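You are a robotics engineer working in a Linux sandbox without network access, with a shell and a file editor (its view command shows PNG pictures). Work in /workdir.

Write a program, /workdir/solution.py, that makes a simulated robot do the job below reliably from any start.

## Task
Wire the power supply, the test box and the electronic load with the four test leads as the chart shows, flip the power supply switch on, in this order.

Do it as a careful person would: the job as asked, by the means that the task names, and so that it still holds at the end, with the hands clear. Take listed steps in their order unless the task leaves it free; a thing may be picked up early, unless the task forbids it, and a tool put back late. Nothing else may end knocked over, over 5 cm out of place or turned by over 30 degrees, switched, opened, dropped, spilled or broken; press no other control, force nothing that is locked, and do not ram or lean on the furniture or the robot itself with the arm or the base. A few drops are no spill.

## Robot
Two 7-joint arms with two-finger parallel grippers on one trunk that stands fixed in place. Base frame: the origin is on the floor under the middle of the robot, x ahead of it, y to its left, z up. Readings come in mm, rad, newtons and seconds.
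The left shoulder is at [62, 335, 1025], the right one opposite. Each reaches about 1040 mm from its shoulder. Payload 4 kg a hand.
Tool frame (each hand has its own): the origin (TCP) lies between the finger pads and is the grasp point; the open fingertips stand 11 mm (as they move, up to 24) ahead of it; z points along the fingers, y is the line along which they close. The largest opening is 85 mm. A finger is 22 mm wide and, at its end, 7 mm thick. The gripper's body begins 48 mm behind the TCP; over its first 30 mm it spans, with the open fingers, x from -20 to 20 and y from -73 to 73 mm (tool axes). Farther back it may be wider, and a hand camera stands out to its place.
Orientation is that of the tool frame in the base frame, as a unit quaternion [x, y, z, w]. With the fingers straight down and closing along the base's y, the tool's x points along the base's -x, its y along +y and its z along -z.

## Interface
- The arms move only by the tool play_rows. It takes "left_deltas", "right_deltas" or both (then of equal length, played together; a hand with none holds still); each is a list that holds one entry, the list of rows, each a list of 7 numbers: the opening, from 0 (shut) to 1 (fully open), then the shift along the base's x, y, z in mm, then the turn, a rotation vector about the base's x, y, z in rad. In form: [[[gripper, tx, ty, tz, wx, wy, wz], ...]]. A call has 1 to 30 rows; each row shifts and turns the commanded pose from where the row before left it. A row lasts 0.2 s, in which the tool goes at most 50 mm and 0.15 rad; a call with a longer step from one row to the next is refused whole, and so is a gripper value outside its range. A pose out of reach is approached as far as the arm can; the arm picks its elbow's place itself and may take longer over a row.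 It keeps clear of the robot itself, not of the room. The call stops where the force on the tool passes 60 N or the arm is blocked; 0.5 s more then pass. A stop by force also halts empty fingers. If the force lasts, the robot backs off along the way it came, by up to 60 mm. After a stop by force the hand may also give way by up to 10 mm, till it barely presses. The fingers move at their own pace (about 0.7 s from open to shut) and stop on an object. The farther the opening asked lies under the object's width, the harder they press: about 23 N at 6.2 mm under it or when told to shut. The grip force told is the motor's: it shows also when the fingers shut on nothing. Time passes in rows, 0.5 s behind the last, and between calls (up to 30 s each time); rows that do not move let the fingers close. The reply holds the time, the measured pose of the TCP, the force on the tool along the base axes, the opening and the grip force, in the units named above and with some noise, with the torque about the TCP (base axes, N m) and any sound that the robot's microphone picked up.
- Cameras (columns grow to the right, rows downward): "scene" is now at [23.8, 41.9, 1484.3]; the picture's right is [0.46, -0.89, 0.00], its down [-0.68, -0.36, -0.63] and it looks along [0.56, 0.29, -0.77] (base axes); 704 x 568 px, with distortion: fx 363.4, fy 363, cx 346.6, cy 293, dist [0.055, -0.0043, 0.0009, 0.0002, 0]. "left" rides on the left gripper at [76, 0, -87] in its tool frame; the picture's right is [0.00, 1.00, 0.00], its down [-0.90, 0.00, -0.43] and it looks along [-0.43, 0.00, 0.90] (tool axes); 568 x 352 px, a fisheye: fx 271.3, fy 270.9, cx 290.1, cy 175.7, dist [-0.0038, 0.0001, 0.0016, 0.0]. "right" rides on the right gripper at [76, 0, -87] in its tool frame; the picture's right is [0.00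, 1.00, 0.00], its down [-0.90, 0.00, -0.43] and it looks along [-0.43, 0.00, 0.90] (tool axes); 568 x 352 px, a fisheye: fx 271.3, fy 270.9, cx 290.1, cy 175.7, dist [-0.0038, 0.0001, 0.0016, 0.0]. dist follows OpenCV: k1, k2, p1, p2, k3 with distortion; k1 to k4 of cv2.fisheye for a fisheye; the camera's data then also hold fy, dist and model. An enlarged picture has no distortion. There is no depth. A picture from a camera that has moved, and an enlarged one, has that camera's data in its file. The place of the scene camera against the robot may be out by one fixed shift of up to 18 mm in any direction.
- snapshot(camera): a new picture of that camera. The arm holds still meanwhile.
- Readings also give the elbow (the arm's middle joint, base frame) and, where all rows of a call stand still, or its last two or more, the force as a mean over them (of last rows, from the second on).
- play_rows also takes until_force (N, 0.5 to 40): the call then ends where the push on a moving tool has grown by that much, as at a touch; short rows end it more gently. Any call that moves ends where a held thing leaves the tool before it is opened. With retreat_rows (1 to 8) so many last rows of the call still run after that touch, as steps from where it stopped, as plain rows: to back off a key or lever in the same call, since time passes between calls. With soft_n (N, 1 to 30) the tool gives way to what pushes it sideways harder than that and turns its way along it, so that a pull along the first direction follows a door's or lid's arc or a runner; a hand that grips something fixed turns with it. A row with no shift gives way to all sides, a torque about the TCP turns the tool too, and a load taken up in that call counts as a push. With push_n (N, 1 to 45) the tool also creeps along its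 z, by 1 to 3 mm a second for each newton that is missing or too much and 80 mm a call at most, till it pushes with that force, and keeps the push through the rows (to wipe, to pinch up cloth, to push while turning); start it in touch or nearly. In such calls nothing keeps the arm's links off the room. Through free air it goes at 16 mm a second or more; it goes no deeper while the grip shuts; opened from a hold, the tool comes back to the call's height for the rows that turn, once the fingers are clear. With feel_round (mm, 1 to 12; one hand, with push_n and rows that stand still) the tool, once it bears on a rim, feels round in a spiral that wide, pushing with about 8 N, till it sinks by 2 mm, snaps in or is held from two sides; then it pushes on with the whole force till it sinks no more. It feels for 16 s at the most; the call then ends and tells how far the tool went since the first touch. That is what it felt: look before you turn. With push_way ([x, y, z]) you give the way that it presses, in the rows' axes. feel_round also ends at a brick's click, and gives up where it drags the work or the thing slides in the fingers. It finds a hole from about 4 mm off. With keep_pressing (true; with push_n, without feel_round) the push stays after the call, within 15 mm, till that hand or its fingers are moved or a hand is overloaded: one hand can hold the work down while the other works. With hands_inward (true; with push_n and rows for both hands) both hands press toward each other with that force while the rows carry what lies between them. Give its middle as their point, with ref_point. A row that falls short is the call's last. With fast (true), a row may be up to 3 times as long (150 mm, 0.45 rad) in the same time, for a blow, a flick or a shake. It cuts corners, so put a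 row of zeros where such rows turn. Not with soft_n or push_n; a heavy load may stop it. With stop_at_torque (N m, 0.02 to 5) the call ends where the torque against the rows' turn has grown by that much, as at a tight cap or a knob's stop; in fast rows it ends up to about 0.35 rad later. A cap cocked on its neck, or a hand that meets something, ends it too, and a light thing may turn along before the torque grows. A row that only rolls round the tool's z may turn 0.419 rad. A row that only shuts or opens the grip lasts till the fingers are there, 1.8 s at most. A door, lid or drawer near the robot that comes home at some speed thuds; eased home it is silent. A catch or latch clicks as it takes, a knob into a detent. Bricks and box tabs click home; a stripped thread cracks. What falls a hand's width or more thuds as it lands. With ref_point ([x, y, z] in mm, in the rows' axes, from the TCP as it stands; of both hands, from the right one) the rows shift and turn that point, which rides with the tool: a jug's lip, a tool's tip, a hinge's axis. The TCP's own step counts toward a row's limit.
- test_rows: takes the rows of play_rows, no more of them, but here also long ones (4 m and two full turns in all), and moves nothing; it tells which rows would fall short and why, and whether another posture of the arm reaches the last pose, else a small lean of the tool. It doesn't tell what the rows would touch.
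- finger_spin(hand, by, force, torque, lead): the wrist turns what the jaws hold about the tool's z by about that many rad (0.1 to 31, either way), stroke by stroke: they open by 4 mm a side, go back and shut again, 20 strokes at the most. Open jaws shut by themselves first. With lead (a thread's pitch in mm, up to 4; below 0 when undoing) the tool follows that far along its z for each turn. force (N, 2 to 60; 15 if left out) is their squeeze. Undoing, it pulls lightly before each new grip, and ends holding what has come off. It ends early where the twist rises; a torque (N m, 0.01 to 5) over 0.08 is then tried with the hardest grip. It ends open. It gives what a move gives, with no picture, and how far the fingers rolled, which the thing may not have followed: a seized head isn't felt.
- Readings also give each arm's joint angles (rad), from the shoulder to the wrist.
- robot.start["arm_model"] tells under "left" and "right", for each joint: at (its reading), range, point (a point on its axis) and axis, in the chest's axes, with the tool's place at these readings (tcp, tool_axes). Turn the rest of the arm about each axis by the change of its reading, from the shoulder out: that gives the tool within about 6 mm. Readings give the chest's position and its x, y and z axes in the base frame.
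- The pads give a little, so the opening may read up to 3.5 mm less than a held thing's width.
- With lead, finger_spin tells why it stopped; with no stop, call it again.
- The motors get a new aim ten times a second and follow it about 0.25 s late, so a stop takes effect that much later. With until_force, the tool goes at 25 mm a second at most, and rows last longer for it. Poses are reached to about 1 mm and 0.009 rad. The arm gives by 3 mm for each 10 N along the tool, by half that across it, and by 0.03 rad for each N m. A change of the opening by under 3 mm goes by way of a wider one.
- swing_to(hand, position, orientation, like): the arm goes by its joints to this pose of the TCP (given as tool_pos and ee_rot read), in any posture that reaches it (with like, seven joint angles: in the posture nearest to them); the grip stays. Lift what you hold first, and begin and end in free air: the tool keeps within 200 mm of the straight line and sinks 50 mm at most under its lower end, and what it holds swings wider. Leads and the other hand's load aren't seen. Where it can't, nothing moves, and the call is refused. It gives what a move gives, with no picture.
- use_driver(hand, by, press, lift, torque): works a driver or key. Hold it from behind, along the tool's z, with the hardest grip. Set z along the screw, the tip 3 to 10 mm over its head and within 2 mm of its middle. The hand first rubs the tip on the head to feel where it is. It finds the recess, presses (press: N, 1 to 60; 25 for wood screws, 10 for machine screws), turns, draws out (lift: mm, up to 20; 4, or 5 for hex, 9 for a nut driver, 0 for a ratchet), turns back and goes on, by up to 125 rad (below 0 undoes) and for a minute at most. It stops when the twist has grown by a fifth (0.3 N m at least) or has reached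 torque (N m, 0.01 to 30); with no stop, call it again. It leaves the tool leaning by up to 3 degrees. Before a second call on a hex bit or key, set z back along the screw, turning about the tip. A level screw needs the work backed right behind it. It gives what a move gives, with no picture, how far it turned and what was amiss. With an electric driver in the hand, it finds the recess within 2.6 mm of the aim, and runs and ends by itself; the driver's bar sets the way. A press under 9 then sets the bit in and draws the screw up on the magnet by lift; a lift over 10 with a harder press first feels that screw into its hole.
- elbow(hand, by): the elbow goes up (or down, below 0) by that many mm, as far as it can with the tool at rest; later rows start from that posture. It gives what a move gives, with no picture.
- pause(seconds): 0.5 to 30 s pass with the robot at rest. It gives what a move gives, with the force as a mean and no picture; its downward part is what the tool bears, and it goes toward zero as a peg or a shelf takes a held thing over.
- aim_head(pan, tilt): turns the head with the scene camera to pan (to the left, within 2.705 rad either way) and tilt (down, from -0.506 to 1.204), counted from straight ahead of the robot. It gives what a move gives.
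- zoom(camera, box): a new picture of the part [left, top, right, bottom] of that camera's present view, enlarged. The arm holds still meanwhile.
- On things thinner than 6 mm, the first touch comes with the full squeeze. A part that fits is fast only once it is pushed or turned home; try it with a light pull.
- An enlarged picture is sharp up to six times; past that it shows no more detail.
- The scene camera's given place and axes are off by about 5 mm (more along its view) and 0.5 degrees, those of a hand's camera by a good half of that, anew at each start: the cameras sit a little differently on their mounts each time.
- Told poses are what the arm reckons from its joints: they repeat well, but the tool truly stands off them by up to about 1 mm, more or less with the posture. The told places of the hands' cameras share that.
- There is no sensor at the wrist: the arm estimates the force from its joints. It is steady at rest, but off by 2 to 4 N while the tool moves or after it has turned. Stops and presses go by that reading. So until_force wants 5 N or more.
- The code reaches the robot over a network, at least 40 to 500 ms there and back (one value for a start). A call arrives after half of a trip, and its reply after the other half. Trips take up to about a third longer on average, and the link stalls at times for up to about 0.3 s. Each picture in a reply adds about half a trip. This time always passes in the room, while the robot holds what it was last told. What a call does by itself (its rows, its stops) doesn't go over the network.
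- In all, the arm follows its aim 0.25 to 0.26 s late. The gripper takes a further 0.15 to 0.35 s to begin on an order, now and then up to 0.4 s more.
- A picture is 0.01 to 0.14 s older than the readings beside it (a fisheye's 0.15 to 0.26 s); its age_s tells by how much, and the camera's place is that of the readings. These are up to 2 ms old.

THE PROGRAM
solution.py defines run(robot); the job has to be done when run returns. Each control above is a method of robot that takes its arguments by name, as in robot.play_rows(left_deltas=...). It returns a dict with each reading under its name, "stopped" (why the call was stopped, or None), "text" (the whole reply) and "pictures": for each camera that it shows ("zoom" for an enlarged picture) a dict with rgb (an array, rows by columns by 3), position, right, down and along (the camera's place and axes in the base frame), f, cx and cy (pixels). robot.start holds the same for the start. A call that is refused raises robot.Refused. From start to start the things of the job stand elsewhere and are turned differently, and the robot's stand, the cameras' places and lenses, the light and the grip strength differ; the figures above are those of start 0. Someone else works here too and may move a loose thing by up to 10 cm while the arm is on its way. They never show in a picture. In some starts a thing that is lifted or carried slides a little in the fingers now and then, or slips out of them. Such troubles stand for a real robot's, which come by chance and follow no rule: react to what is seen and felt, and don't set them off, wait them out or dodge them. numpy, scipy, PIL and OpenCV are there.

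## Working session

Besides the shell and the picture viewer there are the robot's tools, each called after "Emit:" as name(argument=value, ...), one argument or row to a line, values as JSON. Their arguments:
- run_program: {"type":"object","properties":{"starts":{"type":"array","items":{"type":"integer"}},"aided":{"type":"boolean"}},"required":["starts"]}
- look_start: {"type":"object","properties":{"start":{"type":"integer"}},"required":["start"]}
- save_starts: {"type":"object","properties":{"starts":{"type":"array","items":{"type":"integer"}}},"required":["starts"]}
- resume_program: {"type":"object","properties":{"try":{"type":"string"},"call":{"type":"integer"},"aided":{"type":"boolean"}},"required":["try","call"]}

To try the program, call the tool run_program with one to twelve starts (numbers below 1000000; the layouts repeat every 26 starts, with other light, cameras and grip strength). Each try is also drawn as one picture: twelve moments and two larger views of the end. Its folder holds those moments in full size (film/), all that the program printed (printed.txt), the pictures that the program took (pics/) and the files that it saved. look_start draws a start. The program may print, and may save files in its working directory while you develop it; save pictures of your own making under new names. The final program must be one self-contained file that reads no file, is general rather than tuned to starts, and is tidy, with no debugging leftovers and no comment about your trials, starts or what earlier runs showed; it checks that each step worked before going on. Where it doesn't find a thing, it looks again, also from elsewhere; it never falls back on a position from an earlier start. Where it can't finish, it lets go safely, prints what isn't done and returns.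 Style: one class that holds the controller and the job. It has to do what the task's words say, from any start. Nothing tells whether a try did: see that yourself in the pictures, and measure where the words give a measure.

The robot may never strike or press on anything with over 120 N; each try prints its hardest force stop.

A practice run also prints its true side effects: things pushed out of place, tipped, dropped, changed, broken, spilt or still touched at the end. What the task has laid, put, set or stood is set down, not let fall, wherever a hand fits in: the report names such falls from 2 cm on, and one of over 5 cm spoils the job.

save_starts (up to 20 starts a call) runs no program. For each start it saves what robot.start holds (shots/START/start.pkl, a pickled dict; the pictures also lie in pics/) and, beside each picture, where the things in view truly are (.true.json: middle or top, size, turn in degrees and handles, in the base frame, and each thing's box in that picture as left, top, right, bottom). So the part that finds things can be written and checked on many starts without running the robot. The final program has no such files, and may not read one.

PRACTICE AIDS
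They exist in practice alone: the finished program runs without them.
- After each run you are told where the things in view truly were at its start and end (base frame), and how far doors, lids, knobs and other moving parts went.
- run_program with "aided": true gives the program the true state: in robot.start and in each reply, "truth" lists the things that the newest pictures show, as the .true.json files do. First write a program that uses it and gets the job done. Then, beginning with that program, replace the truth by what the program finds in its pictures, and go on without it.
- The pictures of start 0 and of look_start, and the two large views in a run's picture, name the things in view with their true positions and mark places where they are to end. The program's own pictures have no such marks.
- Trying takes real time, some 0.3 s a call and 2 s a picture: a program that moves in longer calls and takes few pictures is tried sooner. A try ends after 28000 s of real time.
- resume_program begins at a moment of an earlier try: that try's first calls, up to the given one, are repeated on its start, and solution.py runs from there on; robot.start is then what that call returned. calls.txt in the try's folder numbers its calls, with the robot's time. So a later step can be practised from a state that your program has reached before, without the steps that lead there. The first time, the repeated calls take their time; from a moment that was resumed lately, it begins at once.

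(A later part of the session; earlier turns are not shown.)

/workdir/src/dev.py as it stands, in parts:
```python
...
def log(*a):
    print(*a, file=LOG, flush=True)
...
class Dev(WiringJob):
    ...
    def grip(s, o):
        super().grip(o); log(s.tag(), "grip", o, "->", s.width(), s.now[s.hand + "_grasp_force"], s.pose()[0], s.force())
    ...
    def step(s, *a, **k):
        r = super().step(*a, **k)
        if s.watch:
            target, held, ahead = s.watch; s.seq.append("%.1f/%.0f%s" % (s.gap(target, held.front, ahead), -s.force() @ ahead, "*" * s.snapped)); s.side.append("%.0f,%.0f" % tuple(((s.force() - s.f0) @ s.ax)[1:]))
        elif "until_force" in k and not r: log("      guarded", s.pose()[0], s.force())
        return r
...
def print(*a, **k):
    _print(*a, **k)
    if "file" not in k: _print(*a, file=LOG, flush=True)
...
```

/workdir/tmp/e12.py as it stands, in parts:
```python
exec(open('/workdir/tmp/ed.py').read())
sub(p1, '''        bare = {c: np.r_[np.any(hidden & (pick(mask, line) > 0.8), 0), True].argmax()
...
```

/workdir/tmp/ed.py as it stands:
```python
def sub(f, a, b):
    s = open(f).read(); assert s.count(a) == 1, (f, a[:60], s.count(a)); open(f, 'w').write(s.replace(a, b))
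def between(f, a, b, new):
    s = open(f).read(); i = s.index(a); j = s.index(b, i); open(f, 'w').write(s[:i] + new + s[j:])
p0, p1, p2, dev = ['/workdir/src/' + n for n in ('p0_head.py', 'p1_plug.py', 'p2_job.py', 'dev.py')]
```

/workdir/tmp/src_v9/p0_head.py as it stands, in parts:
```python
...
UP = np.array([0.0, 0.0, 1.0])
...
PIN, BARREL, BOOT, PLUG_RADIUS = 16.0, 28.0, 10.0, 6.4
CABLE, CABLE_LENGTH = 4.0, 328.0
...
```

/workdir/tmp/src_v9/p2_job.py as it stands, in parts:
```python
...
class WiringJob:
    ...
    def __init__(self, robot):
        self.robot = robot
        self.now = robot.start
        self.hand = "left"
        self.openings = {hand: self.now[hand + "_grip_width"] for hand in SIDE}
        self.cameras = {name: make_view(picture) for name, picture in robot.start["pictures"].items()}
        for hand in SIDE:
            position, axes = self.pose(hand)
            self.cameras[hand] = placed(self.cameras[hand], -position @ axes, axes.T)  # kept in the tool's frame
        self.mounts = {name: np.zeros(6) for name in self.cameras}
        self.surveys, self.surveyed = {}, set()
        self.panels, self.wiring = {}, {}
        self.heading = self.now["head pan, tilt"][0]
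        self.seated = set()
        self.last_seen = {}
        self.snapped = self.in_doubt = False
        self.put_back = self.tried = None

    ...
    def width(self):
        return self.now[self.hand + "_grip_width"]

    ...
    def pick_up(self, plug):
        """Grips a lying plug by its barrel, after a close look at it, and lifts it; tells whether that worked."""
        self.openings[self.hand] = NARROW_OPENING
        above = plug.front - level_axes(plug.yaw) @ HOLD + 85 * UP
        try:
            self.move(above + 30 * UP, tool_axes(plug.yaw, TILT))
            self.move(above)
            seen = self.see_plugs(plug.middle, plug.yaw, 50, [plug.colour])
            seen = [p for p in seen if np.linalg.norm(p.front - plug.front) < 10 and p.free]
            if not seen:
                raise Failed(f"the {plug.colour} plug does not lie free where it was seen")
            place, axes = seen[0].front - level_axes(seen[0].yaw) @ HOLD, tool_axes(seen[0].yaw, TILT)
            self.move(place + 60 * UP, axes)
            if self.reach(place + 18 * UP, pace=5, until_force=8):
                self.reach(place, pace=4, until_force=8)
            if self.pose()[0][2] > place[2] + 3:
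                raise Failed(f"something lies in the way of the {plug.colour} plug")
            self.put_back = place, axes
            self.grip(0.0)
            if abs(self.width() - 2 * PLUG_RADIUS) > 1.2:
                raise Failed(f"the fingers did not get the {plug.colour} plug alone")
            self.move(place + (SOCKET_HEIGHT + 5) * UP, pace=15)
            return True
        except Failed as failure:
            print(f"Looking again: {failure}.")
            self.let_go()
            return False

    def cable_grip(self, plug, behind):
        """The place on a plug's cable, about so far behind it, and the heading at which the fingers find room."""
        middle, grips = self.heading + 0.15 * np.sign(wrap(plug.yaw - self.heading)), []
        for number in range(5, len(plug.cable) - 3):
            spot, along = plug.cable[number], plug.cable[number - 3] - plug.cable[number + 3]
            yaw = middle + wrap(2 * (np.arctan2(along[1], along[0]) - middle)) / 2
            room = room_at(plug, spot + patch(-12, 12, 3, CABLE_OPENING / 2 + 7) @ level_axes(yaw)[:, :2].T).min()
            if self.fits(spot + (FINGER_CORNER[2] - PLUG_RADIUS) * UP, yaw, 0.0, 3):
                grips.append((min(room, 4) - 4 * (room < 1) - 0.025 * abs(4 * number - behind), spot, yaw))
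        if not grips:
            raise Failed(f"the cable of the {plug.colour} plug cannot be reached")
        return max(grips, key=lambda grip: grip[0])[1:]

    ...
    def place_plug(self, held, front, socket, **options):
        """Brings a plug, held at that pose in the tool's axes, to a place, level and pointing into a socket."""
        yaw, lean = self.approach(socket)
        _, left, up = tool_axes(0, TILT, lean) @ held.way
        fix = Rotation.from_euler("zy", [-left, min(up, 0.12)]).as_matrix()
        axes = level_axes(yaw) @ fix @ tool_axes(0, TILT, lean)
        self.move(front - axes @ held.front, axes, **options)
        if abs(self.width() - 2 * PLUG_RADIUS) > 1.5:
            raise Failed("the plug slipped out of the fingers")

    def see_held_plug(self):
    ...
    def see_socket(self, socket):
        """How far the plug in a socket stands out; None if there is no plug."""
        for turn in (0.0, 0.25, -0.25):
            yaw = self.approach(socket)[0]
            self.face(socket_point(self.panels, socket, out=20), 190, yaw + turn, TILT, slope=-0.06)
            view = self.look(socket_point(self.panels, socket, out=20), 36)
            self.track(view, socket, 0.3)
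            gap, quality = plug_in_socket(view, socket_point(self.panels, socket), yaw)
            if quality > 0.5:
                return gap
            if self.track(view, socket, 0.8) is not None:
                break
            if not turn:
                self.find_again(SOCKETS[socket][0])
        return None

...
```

View /workdir/tmp/a.png

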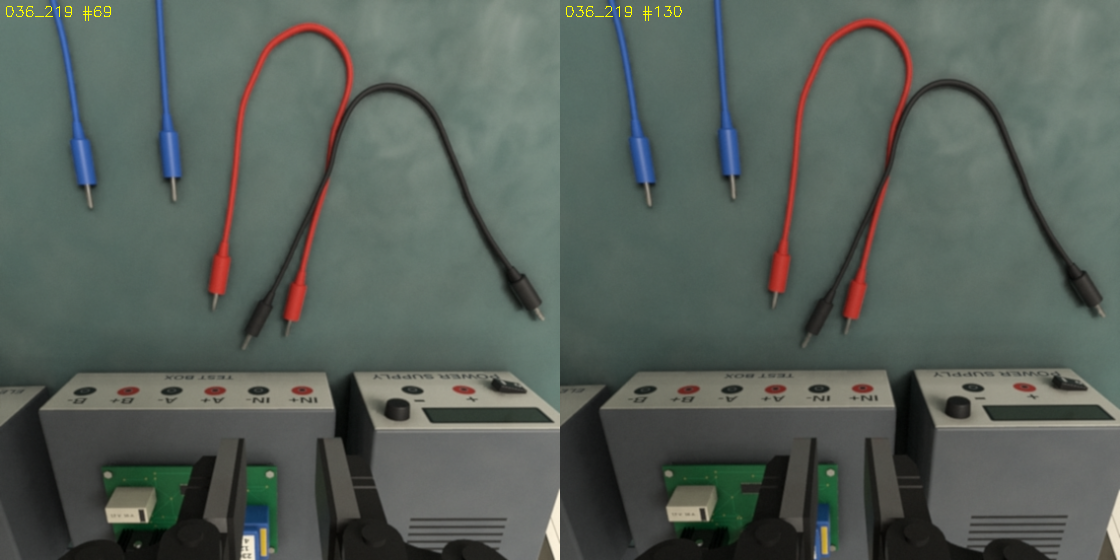

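```bash
cd /workdir && cat > tmp/e13.py <<'EOF'
exec(open('/workdir/tmp/ed.py').read())
sub(p2, '''            if quality > 0.5:
                return gap''', '''            if quality > 0.57:
                return gap''')
sub(p2, '''        self.last_seen = {}
''', '''        self.last_seen, self.misses = {}, []
''')
sub(p2, '''                grips.append((min(room, 4) - 4 * (room < 1) - 0.025 * abs(4 * number - behind), spot, yaw))
''', '''                doubts = (room < 1) + sum(np.linalg.norm(spot - miss) < 25 for miss in self.misses)
                grips.append((min(room, 4) - 4 * doubts - 0.025 * abs(4 * number - behind), spot, yaw))
''')
sub(p2, '''            self.grip(0.0)
            self.step(7 * UP)
            self.step(shift, turn * UP, pace=3, until_force=6)
            self.step(-6 * UP, pace=3, until_force=6)
''', '''            self.grip(0.0)
        if 1 < self.width() < 2 * CABLE:
            self.step(7 * UP)
            self.step(shift, turn * UP, pace=3, until_force=6)
            self.step(-6 * UP, pace=3, until_force=6)
        else:
            self.misses.append(spot)
''')
sub(p2, '''        if abs(self.width() - 2 * PLUG_RADIUS) > 1.5:
            raise''', '''        if abs(self.width() - 2 * PLUG_RADIUS) > 1.5:
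            self.tried = None
            raise''')
EOF
python3 tmp/e13.py; python3 - <<'EOF'
import glob,re,numpy as np
W=[]
for f in sorted(glob.glob('/workdir/runs/0[2-9]*/log.txt')):
    d=False
    for l in open(f):
        if 'DRAW' in l: d=True
        m=re.search(r'grip 0.0 -> (\S+) ',l)
        if m and d: W.append(float(m[1])); d=False
print(len(W),sorted(W)[:30],sorted(W)[-15:])
EOF
```

```text
248 [0.0, 0.0, 0.0, 0.0, 0.0, 0.7, 0.7, 1.3, 2.0, 2.0, 2.0, 2.0, 2.0, 2.0, 2.1, 2.1, 2.1, 2.1, 2.1, 2.1, 2.1, 2.1, 2.2, 2.3, 2.3, 2.3, 2.3, 2.3, 2.3, 2.3] [3.7, 3.7, 3.7, 3.7, 3.7, 3.7, 3.7, 3.7, 3.7, 3.9, 4.8, 5.2, 12.9, 12.9, 17.1]
```

```bash
cd /workdir && sed -i 's/if 1 < self.width() < 2 \* CABLE:/if 0.5 < self.width() < 2 * CABLE:/' src/p2_job.py && sed -i 's/^MODE = .*/MODE = "full"/' src/dev.py && ./build.sh && python3 tmp/unused.py; awk 'length>120' solution.py; rm -rf tmp/src_v10 && cp -r src tmp/src_v10 && cp solution.py tmp/final_v10.py; python3 -c "
L=[0,2,4,7,8,9,10,12,14,20,23,25]
print([26*(8100+37*i)+l for i,l in enumerate(L)])
L=[1,3,5,6,11,13,15,16,18,21,22,24]
print([26*(12100+41*i)+l for i,l in enumerate(L)])"
```

```text
1297 solution.py
func __init__
[210600, 211564, 212528, 213493, 214456, 215419, 216382, 217346, 218310, 219278, 220243, 221207]
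[314601, 315669, 316737, 317804, 318875, 319943, 321011, 322078, 323146, 324215, 325282, 326350]
```

Emit:
run_program(
  starts=[210600,211564,212528,213493,214456,215419,216382,217346,218310,219278,220243,221207],
)

```text
start 210600: the program ran to its end; ended at 495 s after 360 calls; force stops 0; side effects: none; picture: runs/037_start210600/film.png
truly, at the start (base frame, mm): black test lead middle [412.0, 473.0, 743.0]; black plug middle [423.0, 579.0, 746.0], turned -23.0 degrees; black plug middle [482.0, 560.0, 746.0], turned -23.0 degrees; red test lead middle [452.0, 348.0, 744.0]; red plug middle [496.0, 449.0, 746.0], turned -35.0 degrees; red plug middle [542.0, 407.0, 746.0], turned -42.0 degrees; blue test lead middle [475.0, 292.0, 744.0]; blue plug middle [557.0, 359.0, 747.0], turned -68.0 degrees; blue plug middle [586.0, 302.0, 746.0], turned -69.0 degrees; yellow test lead middle [686.0, 175.0, 743.0]; yellow plug middle [710.0, 284.0, 746.0], turned -28.0 degrees; yellow plug middle [762.0, 249.0, 746.0], turned -28.0 degrees; power supply switch middle [473.0, 649.0, 782.0], turned to -12.0 degrees (shut -12.0, open 12.0); power supply middle [559.0, 664.0, 792.0], turned -46.0 degrees; burnt tip middle [325.0, 686.0, 783.0], turned -45.0 degrees; new tip middle [269.0, 629.0, 783.0], turned -45.0 degrees
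truly, at the end (base frame, mm): black test lead middle [480.0, 478.0, 762.0]; black plug middle [517.0, 588.0, 782.0], turned -46.0 degrees; black plug middle [596.0, 492.0, 782.0], turned -45.0 degrees; red test lead middle [480.0, 487.0, 762.0]; red plug middle [491.0, 618.0, 782.0], turned -46.0 degrees; red plug middle [572.0, 515.0, 782.0], turned -45.0 degrees; blue test lead middle [649.0, 297.0, 763.0]; blue plug middle [692.0, 395.0, 782.0], turned -45.0 degrees; blue plug middle [754.0, 337.0, 782.0], turned -47.0 degrees; yellow test lead middle [658.0, 294.0, 763.0]; yellow plug middle [668.0, 419.0, 782.0], turned -46.0 degrees; yellow plug middle [782.0, 308.0, 782.0], turned -47.0 degrees; power supply switch middle [474.0, 649.0, 782.0], turned to 12.0 degrees (shut -12.0, open 12.0); new tip middle [269.0, 629.0, 783.0], turned -45.0 degrees; burnt tip middle [325.0, 686.0, 783.0], turned -45.0 degrees; sleeve nut middle [170.0, 665.0, 747.0], turned -45.0 degrees
truly, parts that move: power supply switch turns from -12 (shut) to 12 (open) degrees: -12 at the start, -12 to 12 on the way, 12 at the end

start 211564: the program ran to its end; ended at 537 s after 342 calls; force stops 0; side effects: none; picture: runs/037_start211564/film.png
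truly, at the start (base frame, mm): black test lead middle [509.0, 135.0, 743.0]; black plug middle [612.0, 163.0, 746.0], turned -92.0 degrees; black plug middle [616.0, 101.0, 746.0], turned -92.0 degrees; red test lead middle [518.0, 19.0, 743.0]; red plug middle [631.0, 18.0, 746.0], turned -106.0 degrees; red plug middle [606.0, -39.0, 746.0], turned -106.0 degrees; blue test lead middle [511.0, -92.0, 743.0]; blue plug middle [615.0, -118.0, 746.0], turned -121.0 degrees; blue plug middle [586.0, -173.0, 746.0], turned -121.0 degrees; yellow test lead middle [475.0, -281.0, 743.0]; yellow plug middle [581.0, -249.0, 746.0], turned -89.0 degrees; yellow plug middle [577.0, -311.0, 746.0], turned -89.0 degrees; power supply switch middle [699.0, 173.0, 782.0], turned to -12.0 degrees (shut -12.0, open 12.0); new tip middle [535.0, 305.0, 783.0], turned -90.0 degrees; burnt tip middle [615.0, 305.0, 783.0], turned -90.0 degrees; tip stand middle [575.0, 305.0, 751.0], turned 0.0 degrees
truly, at the end (base frame, mm): black test lead middle [582.0, 50.0, 763.0]; black plug middle [694.0, 99.0, 782.0], turned -87.0 degrees; black plug middle [666.0, -21.0, 782.0], turned -90.0 degrees; red test lead middle [581.0, 68.0, 762.0]; red plug middle [692.0, 138.0, 782.0], turned -86.0 degrees; red plug middle [667.0, 12.0, 782.0], turned -90.0 degrees; blue test lead middle [575.0, -207.0, 762.0]; blue plug middle [665.0, -158.0, 782.0], turned -90.0 degrees; blue plug middle [686.0, -251.0, 782.0], turned -89.0 degrees; yellow test lead middle [581.0, -214.0, 766.0]; yellow plug middle [666.0, -124.0, 782.0], turned -90.0 degrees; yellow plug middle [687.0, -291.0, 782.0], turned -89.0 degrees; power supply switch middle [699.0, 173.0, 782.0], turned to 12.0 degrees (shut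 -12.0, open 12.0); tip sleeve middle [490.0, 470.0, 760.0], turned -90.0 degrees; sleeve nut middle [490.0, 400.0, 747.0], turned -90.0 degrees; new tip middle [535.0, 305.0, 783.0], turned -90.0 degrees
truly, parts that move: power supply switch turns from -12 (shut) to 12 (open) degrees: -12 at the start, -12 to 12 on the way, 12 at the end

start 212528: the program ran to its end; ended at 589 s after 341 calls; force stops 0; side effects: none; picture: runs/037_start212528/film.png
truly, at the start (base frame, mm): black test lead middle [490.0, 123.0, 743.0]; black plug middle [587.0, 165.0, 746.0], turned -84.0 degrees; black plug middle [600.0, 105.0, 746.0], turned -84.0 degrees; red test lead middle [528.0, 31.0, 743.0]; red plug middle [638.0, 56.0, 746.0], turned -93.0 degrees; red plug middle [627.0, -5.0, 746.0], turned -93.0 degrees; blue test lead middle [495.0, -147.0, 743.0]; blue plug middle [567.0, -68.0, 746.0], turned -59.0 degrees; blue plug middle [602.0, -119.0, 746.0], turned -59.0 degrees; yellow test lead middle [467.0, -235.0, 743.0]; yellow plug middle [576.0, -208.0, 746.0], turned -92.0 degrees; yellow plug middle [567.0, -270.0, 746.0], turned -92.0 degrees; power supply switch middle [676.0, 222.0, 782.0], turned to -12.0 degrees (shut -12.0, open 12.0); new tip middle [535.0, 355.0, 783.0], turned -90.0 degrees; electronic load middle [750.0, -222.0, 792.0], turned -90.0 degrees; burnt tip middle [615.0, 355.0, 783.0], turned -90.0 degrees
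truly, at the end (base frame, mm): black test lead middle [579.0, 96.0, 763.0]; black plug middle [667.0, 147.0, 782.0], turned -90.0 degrees; black plug middle [690.0, 33.0, 782.0], turned -94.0 degrees; red test lead middle [582.0, 110.0, 766.0]; red plug middle [667.0, 187.0, 782.0], turned -90.0 degrees; red plug middle [692.0, 66.0, 782.0], turned -94.0 degrees; blue test lead middle [574.0, -146.0, 762.0]; blue plug middle [681.0, -103.0, 782.0], turned -94.0 degrees; blue plug middle [669.0, -196.0, 782.0], turned -90.0 degrees; yellow test lead middle [581.0, -150.0, 764.0]; yellow plug middle [683.0, -69.0, 782.0], turned -94.0 degrees; yellow plug middle [669.0, -236.0, 782.0], turned -90.0 degrees; power supply switch middle [676.0, 221.0, 782.0], turned to 12.0 degrees (shut -12.0, open 12.0); new tip middle [535.0, 355.0, 783.0], turned -90.0 degrees; sleeve nut middle [490.0, 450.0, 747.0], turned -90.0 degrees; tip sleeve middle [490.0, 520.0, 760.0], turned -90.0 degrees
truly, parts that move: power supply switch turns from -12 (shut) to 12 (open) degrees: -12 at the start, -12 to 12 on the way, 12 at the end

start 213493: the program ran to its end; ended at 515 s after 378 calls; force stops 0; side effects: none; picture: runs/037_start213493/film.png
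truly, at the start (base frame, mm): black test lead middle [412.0, 267.0, 743.0]; black plug middle [517.0, 286.0, 746.0], turned -97.0 degrees; black plug middle [515.0, 223.0, 746.0], turned -97.0 degrees; red test lead middle [422.0, 131.0, 743.0]; red plug middle [527.0, 171.0, 746.0], turned -85.0 degrees; red plug middle [525.0, 108.0, 746.0], turned -85.0 degrees; blue test lead middle [474.0, 28.0, 743.0]; blue plug middle [581.0, 35.0, 746.0], turned -104.0 degrees; blue plug middle [570.0, -26.0, 746.0], turned -104.0 degrees; yellow test lead middle [454.0, -170.0, 743.0]; yellow plug middle [523.0, -83.0, 746.0], turned -54.0 degrees; yellow plug middle [554.0, -136.0, 746.0], turned -54.0 degrees; power supply switch middle [648.0, 324.0, 782.0], turned to -12.0 degrees (shut -12.0, open 12.0); new tip middle [485.0, 455.0, 783.0], turned -90.0 degrees; burnt tip middle [565.0, 455.0, 783.0], turned -90.0 degrees; tip stand middle [525.0, 455.0, 751.0], turned 0.0 degrees
truly, at the end (base frame, mm): black test lead middle [533.0, 204.0, 763.0]; black plug middle [642.0, 250.0, 782.0], turned -88.0 degrees; black plug middle [619.0, 126.0, 782.0], turned -90.0 degrees; red test lead middle [531.0, 220.0, 763.0]; red plug middle [640.0, 290.0, 782.0], turned -88.0 degrees; red plug middle [619.0, 160.0, 782.0], turned -90.0 degrees; blue test lead middle [518.0, -54.0, 763.0]; blue plug middle [619.0, -10.0, 782.0], turned -90.0 degrees; blue plug middle [619.0, -96.0, 782.0], turned -90.0 degrees; yellow test lead middle [523.0, -56.0, 767.0]; yellow plug middle [619.0, 24.0, 782.0], turned -90.0 degrees; yellow plug middle [619.0, -136.0, 782.0], turned -90.0 degrees; power supply switch middle [648.0, 324.0, 782.0], turned to 12.0 degrees (shut -12.0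, open 12.0); new tip middle [485.0, 455.0, 783.0], turned -90.0 degrees; screw terminal middle [490.0, -475.0, 757.0], turned 90.0 degrees; burnt tip middle [565.0, 455.0, 783.0], turned -90.0 degrees
truly, parts that move: power supply switch turns from -12 (shut) to 12 (open) degrees: -12 at the start, -12 to 12 on the way, 12 at the end

start 214456: the program ran to its end; ended at 500 s after 341 calls; force stops 0; side effects: none; picture: runs/037_start214456/film.png
truly, at the start (base frame, mm): black test lead middle [541.0, 105.0, 743.0]; black plug middle [624.0, 171.0, 746.0], turned -69.0 degrees; black plug middle [652.0, 115.0, 746.0], turned -69.0 degrees; red test lead middle [503.0, -4.0, 743.0]; red plug middle [590.0, 67.0, 746.0], turned -66.0 degrees; red plug middle [607.0, 7.0, 746.0], turned -66.0 degrees; blue test lead middle [462.0, -89.0, 743.0]; blue plug middle [565.0, -60.0, 746.0], turned -91.0 degrees; blue plug middle [567.0, -122.0, 746.0], turned -91.0 degrees; yellow test lead middle [505.0, -304.0, 743.0]; yellow plug middle [569.0, -212.0, 746.0], turned -51.0 degrees; yellow plug middle [603.0, -264.0, 746.0], turned -51.0 degrees; power supply switch middle [711.0, 225.0, 782.0], turned to -12.0 degrees (shut -12.0, open 12.0); new tip middle [535.0, 355.0, 783.0], turned -90.0 degrees; burnt tip middle [615.0, 355.0, 783.0], turned -90.0 degrees; tip stand middle [575.0, 355.0, 751.0], turned 0.0 degrees
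truly, at the end (base frame, mm): black test lead middle [588.0, 108.0, 762.0]; black plug middle [697.0, 151.0, 782.0], turned -94.0 degrees; black plug middle [669.0, 26.0, 782.0], turned -90.0 degrees; red test lead middle [587.0, 127.0, 762.0]; red plug middle [700.0, 191.0, 782.0], turned -94.0 degrees; red plug middle [669.0, 60.0, 782.0], turned -90.0 degrees; blue test lead middle [577.0, -150.0, 762.0]; blue plug middle [669.0, -110.0, 782.0], turned -90.0 degrees; blue plug middle [687.0, -190.0, 782.0], turned -93.0 degrees; yellow test lead middle [579.0, -157.0, 765.0]; yellow plug middle [669.0, -76.0, 782.0], turned -90.0 degrees; yellow plug middle [684.0, -230.0, 782.0], turned -93.0 degrees; power supply switch middle [711.0, 224.0, 782.0], turned to 12.0 degrees (shut -12.0, open 12.0); new tip middle [535.0, 355.0, 783.0], turned -90.0 degrees; sleeve nut middle [490.0, 450.0, 747.0], turned -90.0 degrees; tip sleeve middle [490.0, 520.0, 760.0], turned -90.0 degrees
truly, parts that move: power supply switch turns from -12 (shut) to 12 (open) degrees: -12 at the start, -12 to 12 on the way, 12 at the end

start 215419: the program ran to its end; ended at 590 s after 379 calls; force stops 0; side effects: none; picture: runs/037_start215419/film.png
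truly, at the start (base frame, mm): black test lead middle [493.0, 147.0, 744.0]; black plug middle [591.0, 192.0, 746.0], turned -81.0 degrees; black plug middle [602.0, 132.0, 747.0], turned -83.0 degrees; red test lead middle [502.0, 84.0, 744.0]; red plug middle [609.0, 45.0, 746.0], turned -124.0 degrees; red plug middle [565.0, 1.0, 746.0], turned -126.0 degrees; blue test lead middle [478.0, -86.0, 743.0]; blue plug middle [577.0, -46.0, 746.0], turned -85.0 degrees; blue plug middle [586.0, -108.0, 746.0], turned -85.0 degrees; yellow test lead middle [406.0, -198.0, 742.0]; yellow plug middle [507.0, -151.0, 746.0], turned -81.0 degrees; yellow plug middle [511.0, -213.0, 746.0], turned -81.0 degrees; power supply switch middle [676.0, 217.0, 782.0], turned to -12.0 degrees (shut -12.0, open 12.0); new tip middle [535.0, 355.0, 783.0], turned -90.0 degrees; burnt tip middle [615.0, 355.0, 783.0], turned -90.0 degrees; tip stand middle [575.0, 355.0, 751.0], turned 0.0 degrees
truly, at the end (base frame, mm): black test lead middle [566.0, 83.0, 763.0]; black plug middle [669.0, 143.0, 782.0], turned -89.0 degrees; black plug middle [662.0, 22.0, 782.0], turned -88.0 degrees; red test lead middle [565.0, 118.0, 764.0]; red plug middle [668.0, 183.0, 782.0], turned -89.0 degrees; red plug middle [661.0, 56.0, 782.0], turned -87.0 degrees; blue test lead middle [578.0, -163.0, 763.0]; blue plug middle [668.0, -114.0, 782.0], turned -87.0 degrees; blue plug middle [689.0, -194.0, 782.0], turned -91.0 degrees; yellow test lead middle [581.0, -164.0, 762.0]; yellow plug middle [667.0, -80.0, 782.0], turned -87.0 degrees; yellow plug middle [689.0, -234.0, 782.0], turned -91.0 degrees; power supply switch middle [676.0, 217.0, 782.0], turned to 12.0 degrees (shut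 -12.0, open 12.0); sleeve nut middle [490.0, 450.0, 747.0], turned -90.0 degrees; tip sleeve middle [490.0, 520.0, 760.0], turned -90.0 degrees; new tip middle [535.0, 355.0, 783.0], turned -90.0 degrees
truly, parts that move: power supply switch turns from -12 (shut) to 12 (open) degrees: -12 at the start, -12 to 12 on the way, 12 at the end

start 216382: the program ran to its end; ended at 573 s after 354 calls; force stops 0; side effects: none; picture: runs/037_start216382/film.png
truly, at the start (base frame, mm): black test lead middle [549.0, 72.0, 743.0]; black plug middle [638.0, 129.0, 746.0], turned -74.0 degrees; black plug middle [661.0, 71.0, 746.0], turned -75.0 degrees; red test lead middle [522.0, -41.0, 743.0]; red plug middle [628.0, -4.0, 746.0], turned -86.0 degrees; red plug middle [624.0, -66.0, 746.0], turned -86.0 degrees; blue test lead middle [533.0, -209.0, 743.0]; blue plug middle [637.0, -184.0, 746.0], turned -94.0 degrees; blue plug middle [637.0, -247.0, 746.0], turned -94.0 degrees; yellow test lead middle [547.0, -322.0, 743.0]; yellow plug middle [654.0, -292.0, 746.0], turned -90.0 degrees; yellow plug middle [648.0, -354.0, 746.0], turned -90.0 degrees; power supply switch middle [728.0, 121.0, 782.0], turned to -12.0 degrees (shut -12.0, open 12.0); new tip middle [585.0, 255.0, 783.0], turned -90.0 degrees; burnt tip middle [665.0, 255.0, 783.0], turned -90.0 degrees; tip stand middle [625.0, 255.0, 751.0], turned 0.0 degrees
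truly, at the end (base frame, mm): black test lead middle [620.0, -3.0, 764.0]; black plug middle [719.0, 46.0, 782.0], turned -90.0 degrees; black plug middle [719.0, -74.0, 782.0], turned -90.0 degrees; red test lead middle [621.0, 11.0, 763.0]; red plug middle [719.0, 86.0, 782.0], turned -90.0 degrees; red plug middle [719.0, -40.0, 782.0], turned -90.0 degrees; blue test lead middle [625.0, -253.0, 762.0]; blue plug middle [719.0, -210.0, 782.0], turned -90.0 degrees; blue plug middle [733.0, -296.0, 782.0], turned -90.0 degrees; yellow test lead middle [629.0, -262.0, 766.0]; yellow plug middle [719.0, -176.0, 782.0], turned -90.0 degrees; yellow plug middle [733.0, -336.0, 782.0], turned -90.0 degrees; power supply switch middle [728.0, 120.0, 782.0], turned to 12.0 degrees (shut -12.0, open 12.0); tip sleeve middle [540.0, 420.0, 760.0], turned -90.0 degrees; sleeve nut middle [540.0, 350.0, 747.0], turned -90.0 degrees; new tip middle [585.0, 255.0, 783.0], turned -90.0 degrees
truly, parts that move: power supply switch turns from -12 (shut) to 12 (open) degrees: -12 at the start, -12 to 12 on the way, 12 at the end

start 217346: the program ran to its end; ended at 555 s after 391 calls; force stops 0; side effects: none; picture: runs/037_start217346/film.png
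truly, at the start (base frame, mm): black test lead middle [456.0, 146.0, 743.0]; black plug middle [562.0, 155.0, 746.0], turned -102.0 degrees; black plug middle [555.0, 93.0, 746.0], turned -102.0 degrees; red test lead middle [521.0, 56.0, 743.0]; red plug middle [631.0, 79.0, 746.0], turned -94.0 degrees; red plug middle [619.0, 17.0, 746.0], turned -94.0 degrees; blue test lead middle [471.0, -46.0, 743.0]; blue plug middle [578.0, -53.0, 746.0], turned -111.0 degrees; blue plug middle [559.0, -113.0, 746.0], turned -111.0 degrees; yellow test lead middle [499.0, -229.0, 743.0]; yellow plug middle [600.0, -182.0, 746.0], turned -81.0 degrees; yellow plug middle [604.0, -244.0, 746.0], turned -81.0 degrees; power supply switch middle [675.0, 220.0, 782.0], turned to -12.0 degrees (shut -12.0, open 12.0); new tip middle [535.0, 355.0, 783.0], turned -90.0 degrees; burnt tip middle [615.0, 355.0, 783.0], turned -90.0 degrees; tip stand middle [575.0, 355.0, 751.0], turned 0.0 degrees
truly, at the end (base frame, mm): black test lead middle [569.0, 97.0, 763.0]; black plug middle [667.0, 145.0, 782.0], turned -89.0 degrees; black plug middle [669.0, 26.0, 782.0], turned -90.0 degrees; red test lead middle [569.0, 111.0, 764.0]; red plug middle [666.0, 185.0, 782.0], turned -89.0 degrees; red plug middle [669.0, 60.0, 782.0], turned -90.0 degrees; blue test lead middle [568.0, -149.0, 762.0]; blue plug middle [669.0, -110.0, 782.0], turned -90.0 degrees; blue plug middle [669.0, -196.0, 782.0], turned -90.0 degrees; yellow test lead middle [572.0, -158.0, 766.0]; yellow plug middle [669.0, -76.0, 782.0], turned -90.0 degrees; yellow plug middle [669.0, -236.0, 782.0], turned -90.0 degrees; power supply switch middle [675.0, 219.0, 782.0], turned to 12.0 degrees (shut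 -12.0, open 12.0); new tip middle [535.0, 355.0, 783.0], turned -90.0 degrees; sleeve nut middle [490.0, 450.0, 747.0], turned -90.0 degrees; tip sleeve middle [490.0, 520.0, 760.0], turned -90.0 degrees
truly, parts that move: power supply switch turns from -12 (shut) to 12 (open) degrees: -12 at the start, -12 to 12 on the way, 12 at the end

start 218310: the program ran to its end; ended at 450 s after 343 calls; force stops 0; side effects: none; picture: runs/037_start218310/film.png
truly, at the start (base frame, mm): black test lead middle [519.0, 147.0, 743.0]; black plug middle [614.0, 195.0, 746.0], turned -80.0 degrees; black plug middle [630.0, 135.0, 746.0], turned -80.0 degrees; red test lead middle [493.0, 64.0, 743.0]; red plug middle [602.0, 94.0, 746.0], turned -90.0 degrees; red plug middle [593.0, 32.0, 746.0], turned -90.0 degrees; blue test lead middle [462.0, -87.0, 743.0]; blue plug middle [564.0, -53.0, 746.0], turned -89.0 degrees; blue plug middle [569.0, -115.0, 746.0], turned -89.0 degrees; yellow test lead middle [455.0, -246.0, 743.0]; yellow plug middle [557.0, -199.0, 746.0], turned -81.0 degrees; yellow plug middle [561.0, -261.0, 746.0], turned -81.0 degrees; power supply switch middle [692.0, 217.0, 782.0], turned to -12.0 degrees (shut -12.0, open 12.0); new tip middle [535.0, 355.0, 783.0], turned -90.0 degrees; burnt tip middle [615.0, 355.0, 783.0], turned -90.0 degrees; tip stand middle [575.0, 355.0, 751.0], turned 0.0 degrees
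truly, at the end (base frame, mm): black test lead middle [580.0, 99.0, 765.0]; black plug middle [687.0, 142.0, 782.0], turned -87.0 degrees; black plug middle [669.0, 26.0, 782.0], turned -90.0 degrees; red test lead middle [578.0, 113.0, 763.0]; red plug middle [685.0, 182.0, 782.0], turned -87.0 degrees; red plug middle [669.0, 60.0, 782.0], turned -90.0 degrees; blue test lead middle [568.0, -148.0, 762.0]; blue plug middle [669.0, -110.0, 782.0], turned -90.0 degrees; blue plug middle [669.0, -196.0, 782.0], turned -90.0 degrees; yellow test lead middle [572.0, -159.0, 766.0]; yellow plug middle [669.0, -76.0, 782.0], turned -90.0 degrees; yellow plug middle [669.0, -236.0, 782.0], turned -90.0 degrees; power supply switch middle [692.0, 216.0, 782.0], turned to 12.0 degrees (shut -12.0, open 12.0); new tip middle [535.0, 355.0, 783.0], turned -90.0 degrees; sleeve nut middle [490.0, 450.0, 747.0], turned -90.0 degrees; tip sleeve middle [490.0, 520.0, 760.0], turned -90.0 degrees
truly, parts that move: power supply switch turns from -12 (shut) to 12 (open) degrees: -12 at the start, -12 to 12 on the way, 12 at the end

start 219278: the program ran to its end; ended at 780 s after 435 calls; force stops 0; side effects: none; picture: runs/037_start219278/film.png
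truly, at the start (base frame, mm): black test lead middle [514.0, 214.0, 744.0]; black plug middle [619.0, 241.0, 746.0], turned -92.0 degrees; black plug middle [618.0, 180.0, 746.0], turned -90.0 degrees; red test lead middle [526.0, 145.0, 744.0]; red plug middle [638.0, 128.0, 746.0], turned -112.0 degrees; red plug middle [605.0, 75.0, 746.0], turned -115.0 degrees; blue test lead middle [469.0, -115.0, 743.0]; blue plug middle [558.0, -56.0, 746.0], turned -74.0 degrees; blue plug middle [579.0, -115.0, 746.0], turned -74.0 degrees; yellow test lead middle [440.0, -261.0, 743.0]; yellow plug middle [525.0, -187.0, 746.0], turned -65.0 degrees; yellow plug middle [545.0, -246.0, 746.0], turned -65.0 degrees; power supply switch middle [690.0, 227.0, 782.0], turned to -12.0 degrees (shut -12.0, open 12.0); new tip middle [535.0, 355.0, 783.0], turned -90.0 degrees; burnt tip middle [615.0, 355.0, 783.0], turned -90.0 degrees; tip stand middle [575.0, 355.0, 751.0], turned 0.0 degrees
truly, at the end (base frame, mm): black test lead middle [579.0, 94.0, 764.0]; black plug middle [688.0, 152.0, 782.0], turned -85.0 degrees; black plug middle [669.0, 26.0, 782.0], turned -90.0 degrees; red test lead middle [578.0, 126.0, 763.0]; red plug middle [685.0, 191.0, 782.0], turned -85.0 degrees; red plug middle [669.0, 60.0, 782.0], turned -90.0 degrees; blue test lead middle [568.0, -156.0, 762.0]; blue plug middle [669.0, -110.0, 782.0], turned -90.0 degrees; blue plug middle [669.0, -196.0, 782.0], turned -90.0 degrees; yellow test lead middle [573.0, -156.0, 763.0]; yellow plug middle [669.0, -76.0, 782.0], turned -90.0 degrees; yellow plug middle [669.0, -236.0, 782.0], turned -90.0 degrees; power supply switch middle [690.0, 226.0, 782.0], turned to 12.0 degrees (shut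 -12.0, open 12.0); new tip middle [535.0, 355.0, 783.0], turned -90.0 degrees; sleeve nut middle [490.0, 450.0, 747.0], turned -90.0 degrees; tip sleeve middle [490.0, 520.0, 760.0], turned -90.0 degrees
truly, parts that move: power supply switch turns from -12 (shut) to 12 (open) degrees: -12 at the start, -12 to 12 on the way, 12 at the end
Trying again: the sockets of the supply and the test box cannot be measured.

start 220243: the program ran to its end; ended at 486 s after 343 calls; force stops 0; side effects: none; picture: runs/037_start220243/film.png
truly, at the start (base frame, mm): black test lead middle [454.0, 120.0, 743.0]; black plug middle [559.0, 109.0, 746.0], turned -113.0 degrees; black plug middle [540.0, 49.0, 746.0], turned -113.0 degrees; red test lead middle [444.0, -61.0, 743.0]; red plug middle [549.0, -19.0, 746.0], turned -84.0 degrees; red plug middle [548.0, -82.0, 746.0], turned -84.0 degrees; blue test lead middle [442.0, -180.0, 743.0]; blue plug middle [546.0, -157.0, 746.0], turned -95.0 degrees; blue plug middle [545.0, -219.0, 746.0], turned -95.0 degrees; yellow test lead middle [380.0, -352.0, 743.0]; yellow plug middle [468.0, -284.0, 746.0], turned -68.0 degrees; yellow plug middle [486.0, -344.0, 746.0], turned -68.0 degrees; power supply switch middle [628.0, 121.0, 782.0], turned to -12.0 degrees (shut -12.0, open 12.0); burnt tip middle [565.0, 255.0, 783.0], turned -90.0 degrees; new tip middle [485.0, 255.0, 783.0], turned -90.0 degrees; power supply middle [700.0, 72.0, 792.0], turned -90.0 degrees
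truly, at the end (base frame, mm): black test lead middle [526.0, -10.0, 763.0]; black plug middle [619.0, 46.0, 782.0], turned -90.0 degrees; black plug middle [634.0, -70.0, 782.0], turned -93.0 degrees; red test lead middle [528.0, 17.0, 763.0]; red plug middle [619.0, 86.0, 782.0], turned -90.0 degrees; red plug middle [635.0, -36.0, 782.0], turned -92.0 degrees; blue test lead middle [523.0, -243.0, 762.0]; blue plug middle [628.0, -206.0, 782.0], turned -93.0 degrees; blue plug middle [619.0, -296.0, 782.0], turned -90.0 degrees; yellow test lead middle [528.0, -251.0, 766.0]; yellow plug middle [629.0, -172.0, 782.0], turned -92.0 degrees; yellow plug middle [619.0, -336.0, 782.0], turned -90.0 degrees; power supply switch middle [628.0, 120.0, 782.0], turned to 11.9 degrees (shut -12.0, open 12.0); tip sleeve middle [440.0, 420.0, 760.0], turned -90.0 degrees; sleeve nut middle [440.0, 350.0, 747.0], turned -90.0 degrees; new tip middle [485.0, 255.0, 783.0], turned -90.0 degrees
truly, parts that move: power supply switch turns from -12 (shut) to 12 (open) degrees: -12 at the start, -12 to 12 on the way, 11.9 at the end

start 221207: the program ran to its end; ended at 541 s after 383 calls; force stops 0; side effects: none; picture: runs/037_start221207/film.png
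truly, at the start (base frame, mm): black test lead middle [506.0, 295.0, 743.0]; black plug middle [606.0, 259.0, 746.0], turned -127.0 degrees; black plug middle [574.0, 206.0, 746.0], turned -127.0 degrees; red test lead middle [501.0, 113.0, 743.0]; red plug middle [609.0, 144.0, 746.0], turned -90.0 degrees; red plug middle [601.0, 82.0, 746.0], turned -90.0 degrees; blue test lead middle [470.0, -67.0, 743.0]; blue plug middle [545.0, 8.0, 746.0], turned -62.0 degrees; blue plug middle [578.0, -44.0, 746.0], turned -62.0 degrees; yellow test lead middle [459.0, -167.0, 743.0]; yellow plug middle [566.0, -133.0, 746.0], turned -89.0 degrees; yellow plug middle [561.0, -196.0, 746.0], turned -89.0 degrees; power supply switch middle [678.0, 277.0, 782.0], turned to -12.0 degrees (shut -12.0, open 12.0); new tip middle [535.0, 405.0, 783.0], turned -90.0 degrees; burnt tip middle [615.0, 405.0, 783.0], turned -90.0 degrees; tip stand middle [575.0, 405.0, 751.0], turned 0.0 degrees
truly, at the end (base frame, mm): black test lead middle [571.0, 150.0, 765.0]; black plug middle [671.0, 203.0, 782.0], turned -89.0 degrees; black plug middle [669.0, 76.0, 782.0], turned -90.0 degrees; red test lead middle [572.0, 164.0, 763.0]; red plug middle [670.0, 243.0, 782.0], turned -88.0 degrees; red plug middle [669.0, 110.0, 782.0], turned -90.0 degrees; blue test lead middle [569.0, -109.0, 762.0]; blue plug middle [669.0, -60.0, 782.0], turned -90.0 degrees; blue plug middle [672.0, -151.0, 782.0], turned -88.0 degrees; yellow test lead middle [576.0, -111.0, 767.0]; yellow plug middle [669.0, -26.0, 782.0], turned -90.0 degrees; yellow plug middle [673.0, -191.0, 782.0], turned -87.0 degrees; power supply switch middle [678.0, 277.0, 782.0], turned to 12.0 degrees (shut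 -12.0, open 12.0); new tip middle [535.0, 405.0, 783.0], turned -90.0 degrees; sleeve nut middle [490.0, 500.0, 747.0], turned -90.0 degrees; screw terminal middle [540.0, -525.0, 757.0], turned 90.0 degrees
truly, parts that move: power supply switch turns from -12 (shut) to 12 (open) degrees: -12 at the start, -12 to 12 on the way, 12 at the end
Looking again: the yellow plug does not lie free where it was seen.
```

```bash
cd /workdir && cmp solution.py tmp/final_v10.py && echo same && wc -l solution.py && python -m py_compile solution.py && ls runs | tail -14 && ls runs/037_start211564 runs/037_start211564/film && for d in runs/037_*; do echo "== $d"; cat $d/printed.txt | tail -8; done
```

```text
same
1297 solution.py
036_start224
036_start227
037_start210600
037_start211564
037_start212528
037_start213493
037_start214456
037_start215419
037_start216382
037_start217346
037_start218310
037_start219278
037_start220243
037_start221207
runs/037_start211564:
calls.txt
film
film.png
pics
printed.txt
solution.py

runs/037_start211564/film:
00_0s.png
01_34s.png
02_58s.png
03_83s.png
04_105s.png
05_135s.png
06_180s.png
07_225s.png
08_286s.png
09_357s.png
10_442s.png
11_537s.png
== runs/037_start210600
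== runs/037_start211564
== runs/037_start212528
== runs/037_start213493
== runs/037_start214456
== runs/037_start215419
== runs/037_start216382
== runs/037_start217346
== runs/037_start218310
== runs/037_start219278
Trying again: the sockets of the supply and the test box cannot be measured.
== runs/037_start220243
== runs/037_start221207
Looking again: the yellow plug does not lie free where it was seen.
```

```bash
cd /workdir && grep -nE "open\(|imread|pickle|truth|np\.load|imwrite|\.save\(|time\.sleep|start [0-9]|layout|trial|debug" solution.py; echo ---; grep -nE "^(class|def) " solution.py; echo ---; grep -c "#" solution.py; sed -n 1,60p solution.py
```

```text
---
47:class Failed(Exception):
51:def unit(v):
55:def wrap(angle):
59:def level_axes(yaw):
64:def tool_axes(yaw, tilt, lean=0.0):
69:def panel_point(panel, along, out=0.0, up=0.0):
74:def make_view(picture):
82:def placed(view, origin, axes):
87:def remounted(view, error):
93:def scale_at(view, point):
99:def project(view, points):
111:def rays(view, pixels):
119:def on_plane(view, pixels, point, normal):
124:def pick(image, pixels):
132:def disc(diameter):
136:def find_dots(view, size):
165:def find_rows(view, dots):
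189:def find_panels(view, size):
222:def read_chart(view, size):
247:def socket_pixel(view, middle, yaw, share):
268:def socket_point(panels, socket, out=0.0, up=0.0):
272:def sight_sockets(view, panels):
288:def find_front(view, instrument, panel):
310:def calibrate(sightings, panels, height, height_doubt):
329:def map_table(view, centre, yaw, half, panels, seated):
352:def to_map(ground, points):
357:def from_map(ground, places):
362:def colour_masks(image, usable):
381:def patch(back, front, inner, outer):
387:def find_plugs(masks, colour):
427:def draw_line(ground, image, points, value, width):
431:def trace_cable(ground, ridge, start, yaw, count):
446:def lying_plugs(ground, colour, sockets):
484:def room_at(plug, points):
489:def plug_edges(view, front, way):
516:def edge_meter(view):
527:def fit_plug(view, front, axes):
570:def plug_in_socket(view, socket, yaw):
586:def hand_points(opening):
594:def clear_of(panels, seated, points, margin):
606:def lead_course(ends, before=None):
627:def plan_moves(plugs, wiring, seated, panels):
677:class WiringJob:
1296:def run(robot):
---
31
"""Wire the power supply, the test box and the electronic load as the chart shows, then switch the supply on.

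Lengths are in mm and angles in rad, in the robot's base frame. A plug's pose is the middle of its barrel's
front face and the way its pin points. A panel's pose is its leftmost socket and the heading into the panel.
"""
import contextlib
import functools
import itertools
from types import SimpleNamespace

import cv2
import numpy as np
from scipy.optimize import least_squares
from scipy.spatial.transform import Rotation

UP = np.array([0.0, 0.0, 1.0])
SIDE = {"left": 1, "right": -1}

# The ten sockets from left to right, as on the chart: instrument, place along its panel, red or not, label.
SOCKETS = [("supply", 0, True, "+"), ("supply", 40, False, "-"),
           ("box", 0, True, "IN+"), ("box", 34, False, "IN-"), ("box", 68, True, "A+"),
           ("box", 102, False, "A-"), ("box", 136, True, "B+"), ("box", 170, False, "B-"),
           ("load", 0, False, "-"), ("load", 40, True, "+")]
HOUSINGS = {"supply": (-54, 82, 104), "box": (-23, 193, 122), "load": (-42, 94, 104)}  # from, to, height
FRONTS = {"supply": 104, "box": 70, "load": 104}  # heights of the light front panels
SOCKET_HEIGHT, SOCKET_RADIUS, SOCKET_RELIEF = 42.0, 8.5, 2.0
LEANS = {1: 0.24, 2: -0.24, 7: 0.24, 9: 0.24}  # socket: the lean that keeps the hand off a knob or a neighbour
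ROCKER = -34.0           # the rocker's pivot along the supply's panel
PIN, BARREL, BOOT, PLUG_RADIUS = 16.0, 28.0, 10.0, 6.4
CABLE, CABLE_LENGTH = 4.0, 328.0

TILT = np.radians(20)    # the fingers slant forward so that the hand stays off the panels
HOLD = np.array([23.0, 0.0, -20.2])  # from the TCP to a held plug's front: ahead, to the left, up
FINGER_CORNER = np.array([-11.0, 0.0, 24.0])  # the shut fingertips' leading corner, in the tool's axes
FINGER_DROP = 26.5       # from the TCP down to the slanted fingers' lowest corner
FULL_OPENING, NARROW_OPENING, CABLE_OPENING = 85.0, 22.0, 14.0
FINGER_EDGE = 0.1        # a hand camera sees the gripper beyond this slope below its middle
FREE_WRIST = [-1.2, 0.5, -1.4, 2.0, -2.4, -0.85, -0.6]  # joint angles that leave the last joint room to turn
GIVE = 0.55              # of the arm, in mm for each newton along a plug
RELIEF = 0.2             # how far the hand yields sideways while it pushes, in mm for each newton
SAFE_PUSH = {"supply": 17.0, "box": 14.5, "load": 17.0}  # newtons that leave an instrument in its place
WORK_MARGIN, WORK_DEPTH = 100.0, 290.0  # plugs are looked for up to so far beside and in front of the instruments
STANDOFF = PIN + 24      # from a panel to a held plug's front, for aiming
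CARRY_OUT = 85.0         # the same while the plug is carried along the panels


class Failed(Exception):
    """A step did not work."""


def unit(v):
    return v / np.linalg.norm(v, axis=-1, keepdims=True)


def wrap(angle):
    return (angle + np.pi) % (2 * np.pi) - np.pi


def level_axes(yaw):
    """Columns: ahead, to the left and up, for a heading."""
```

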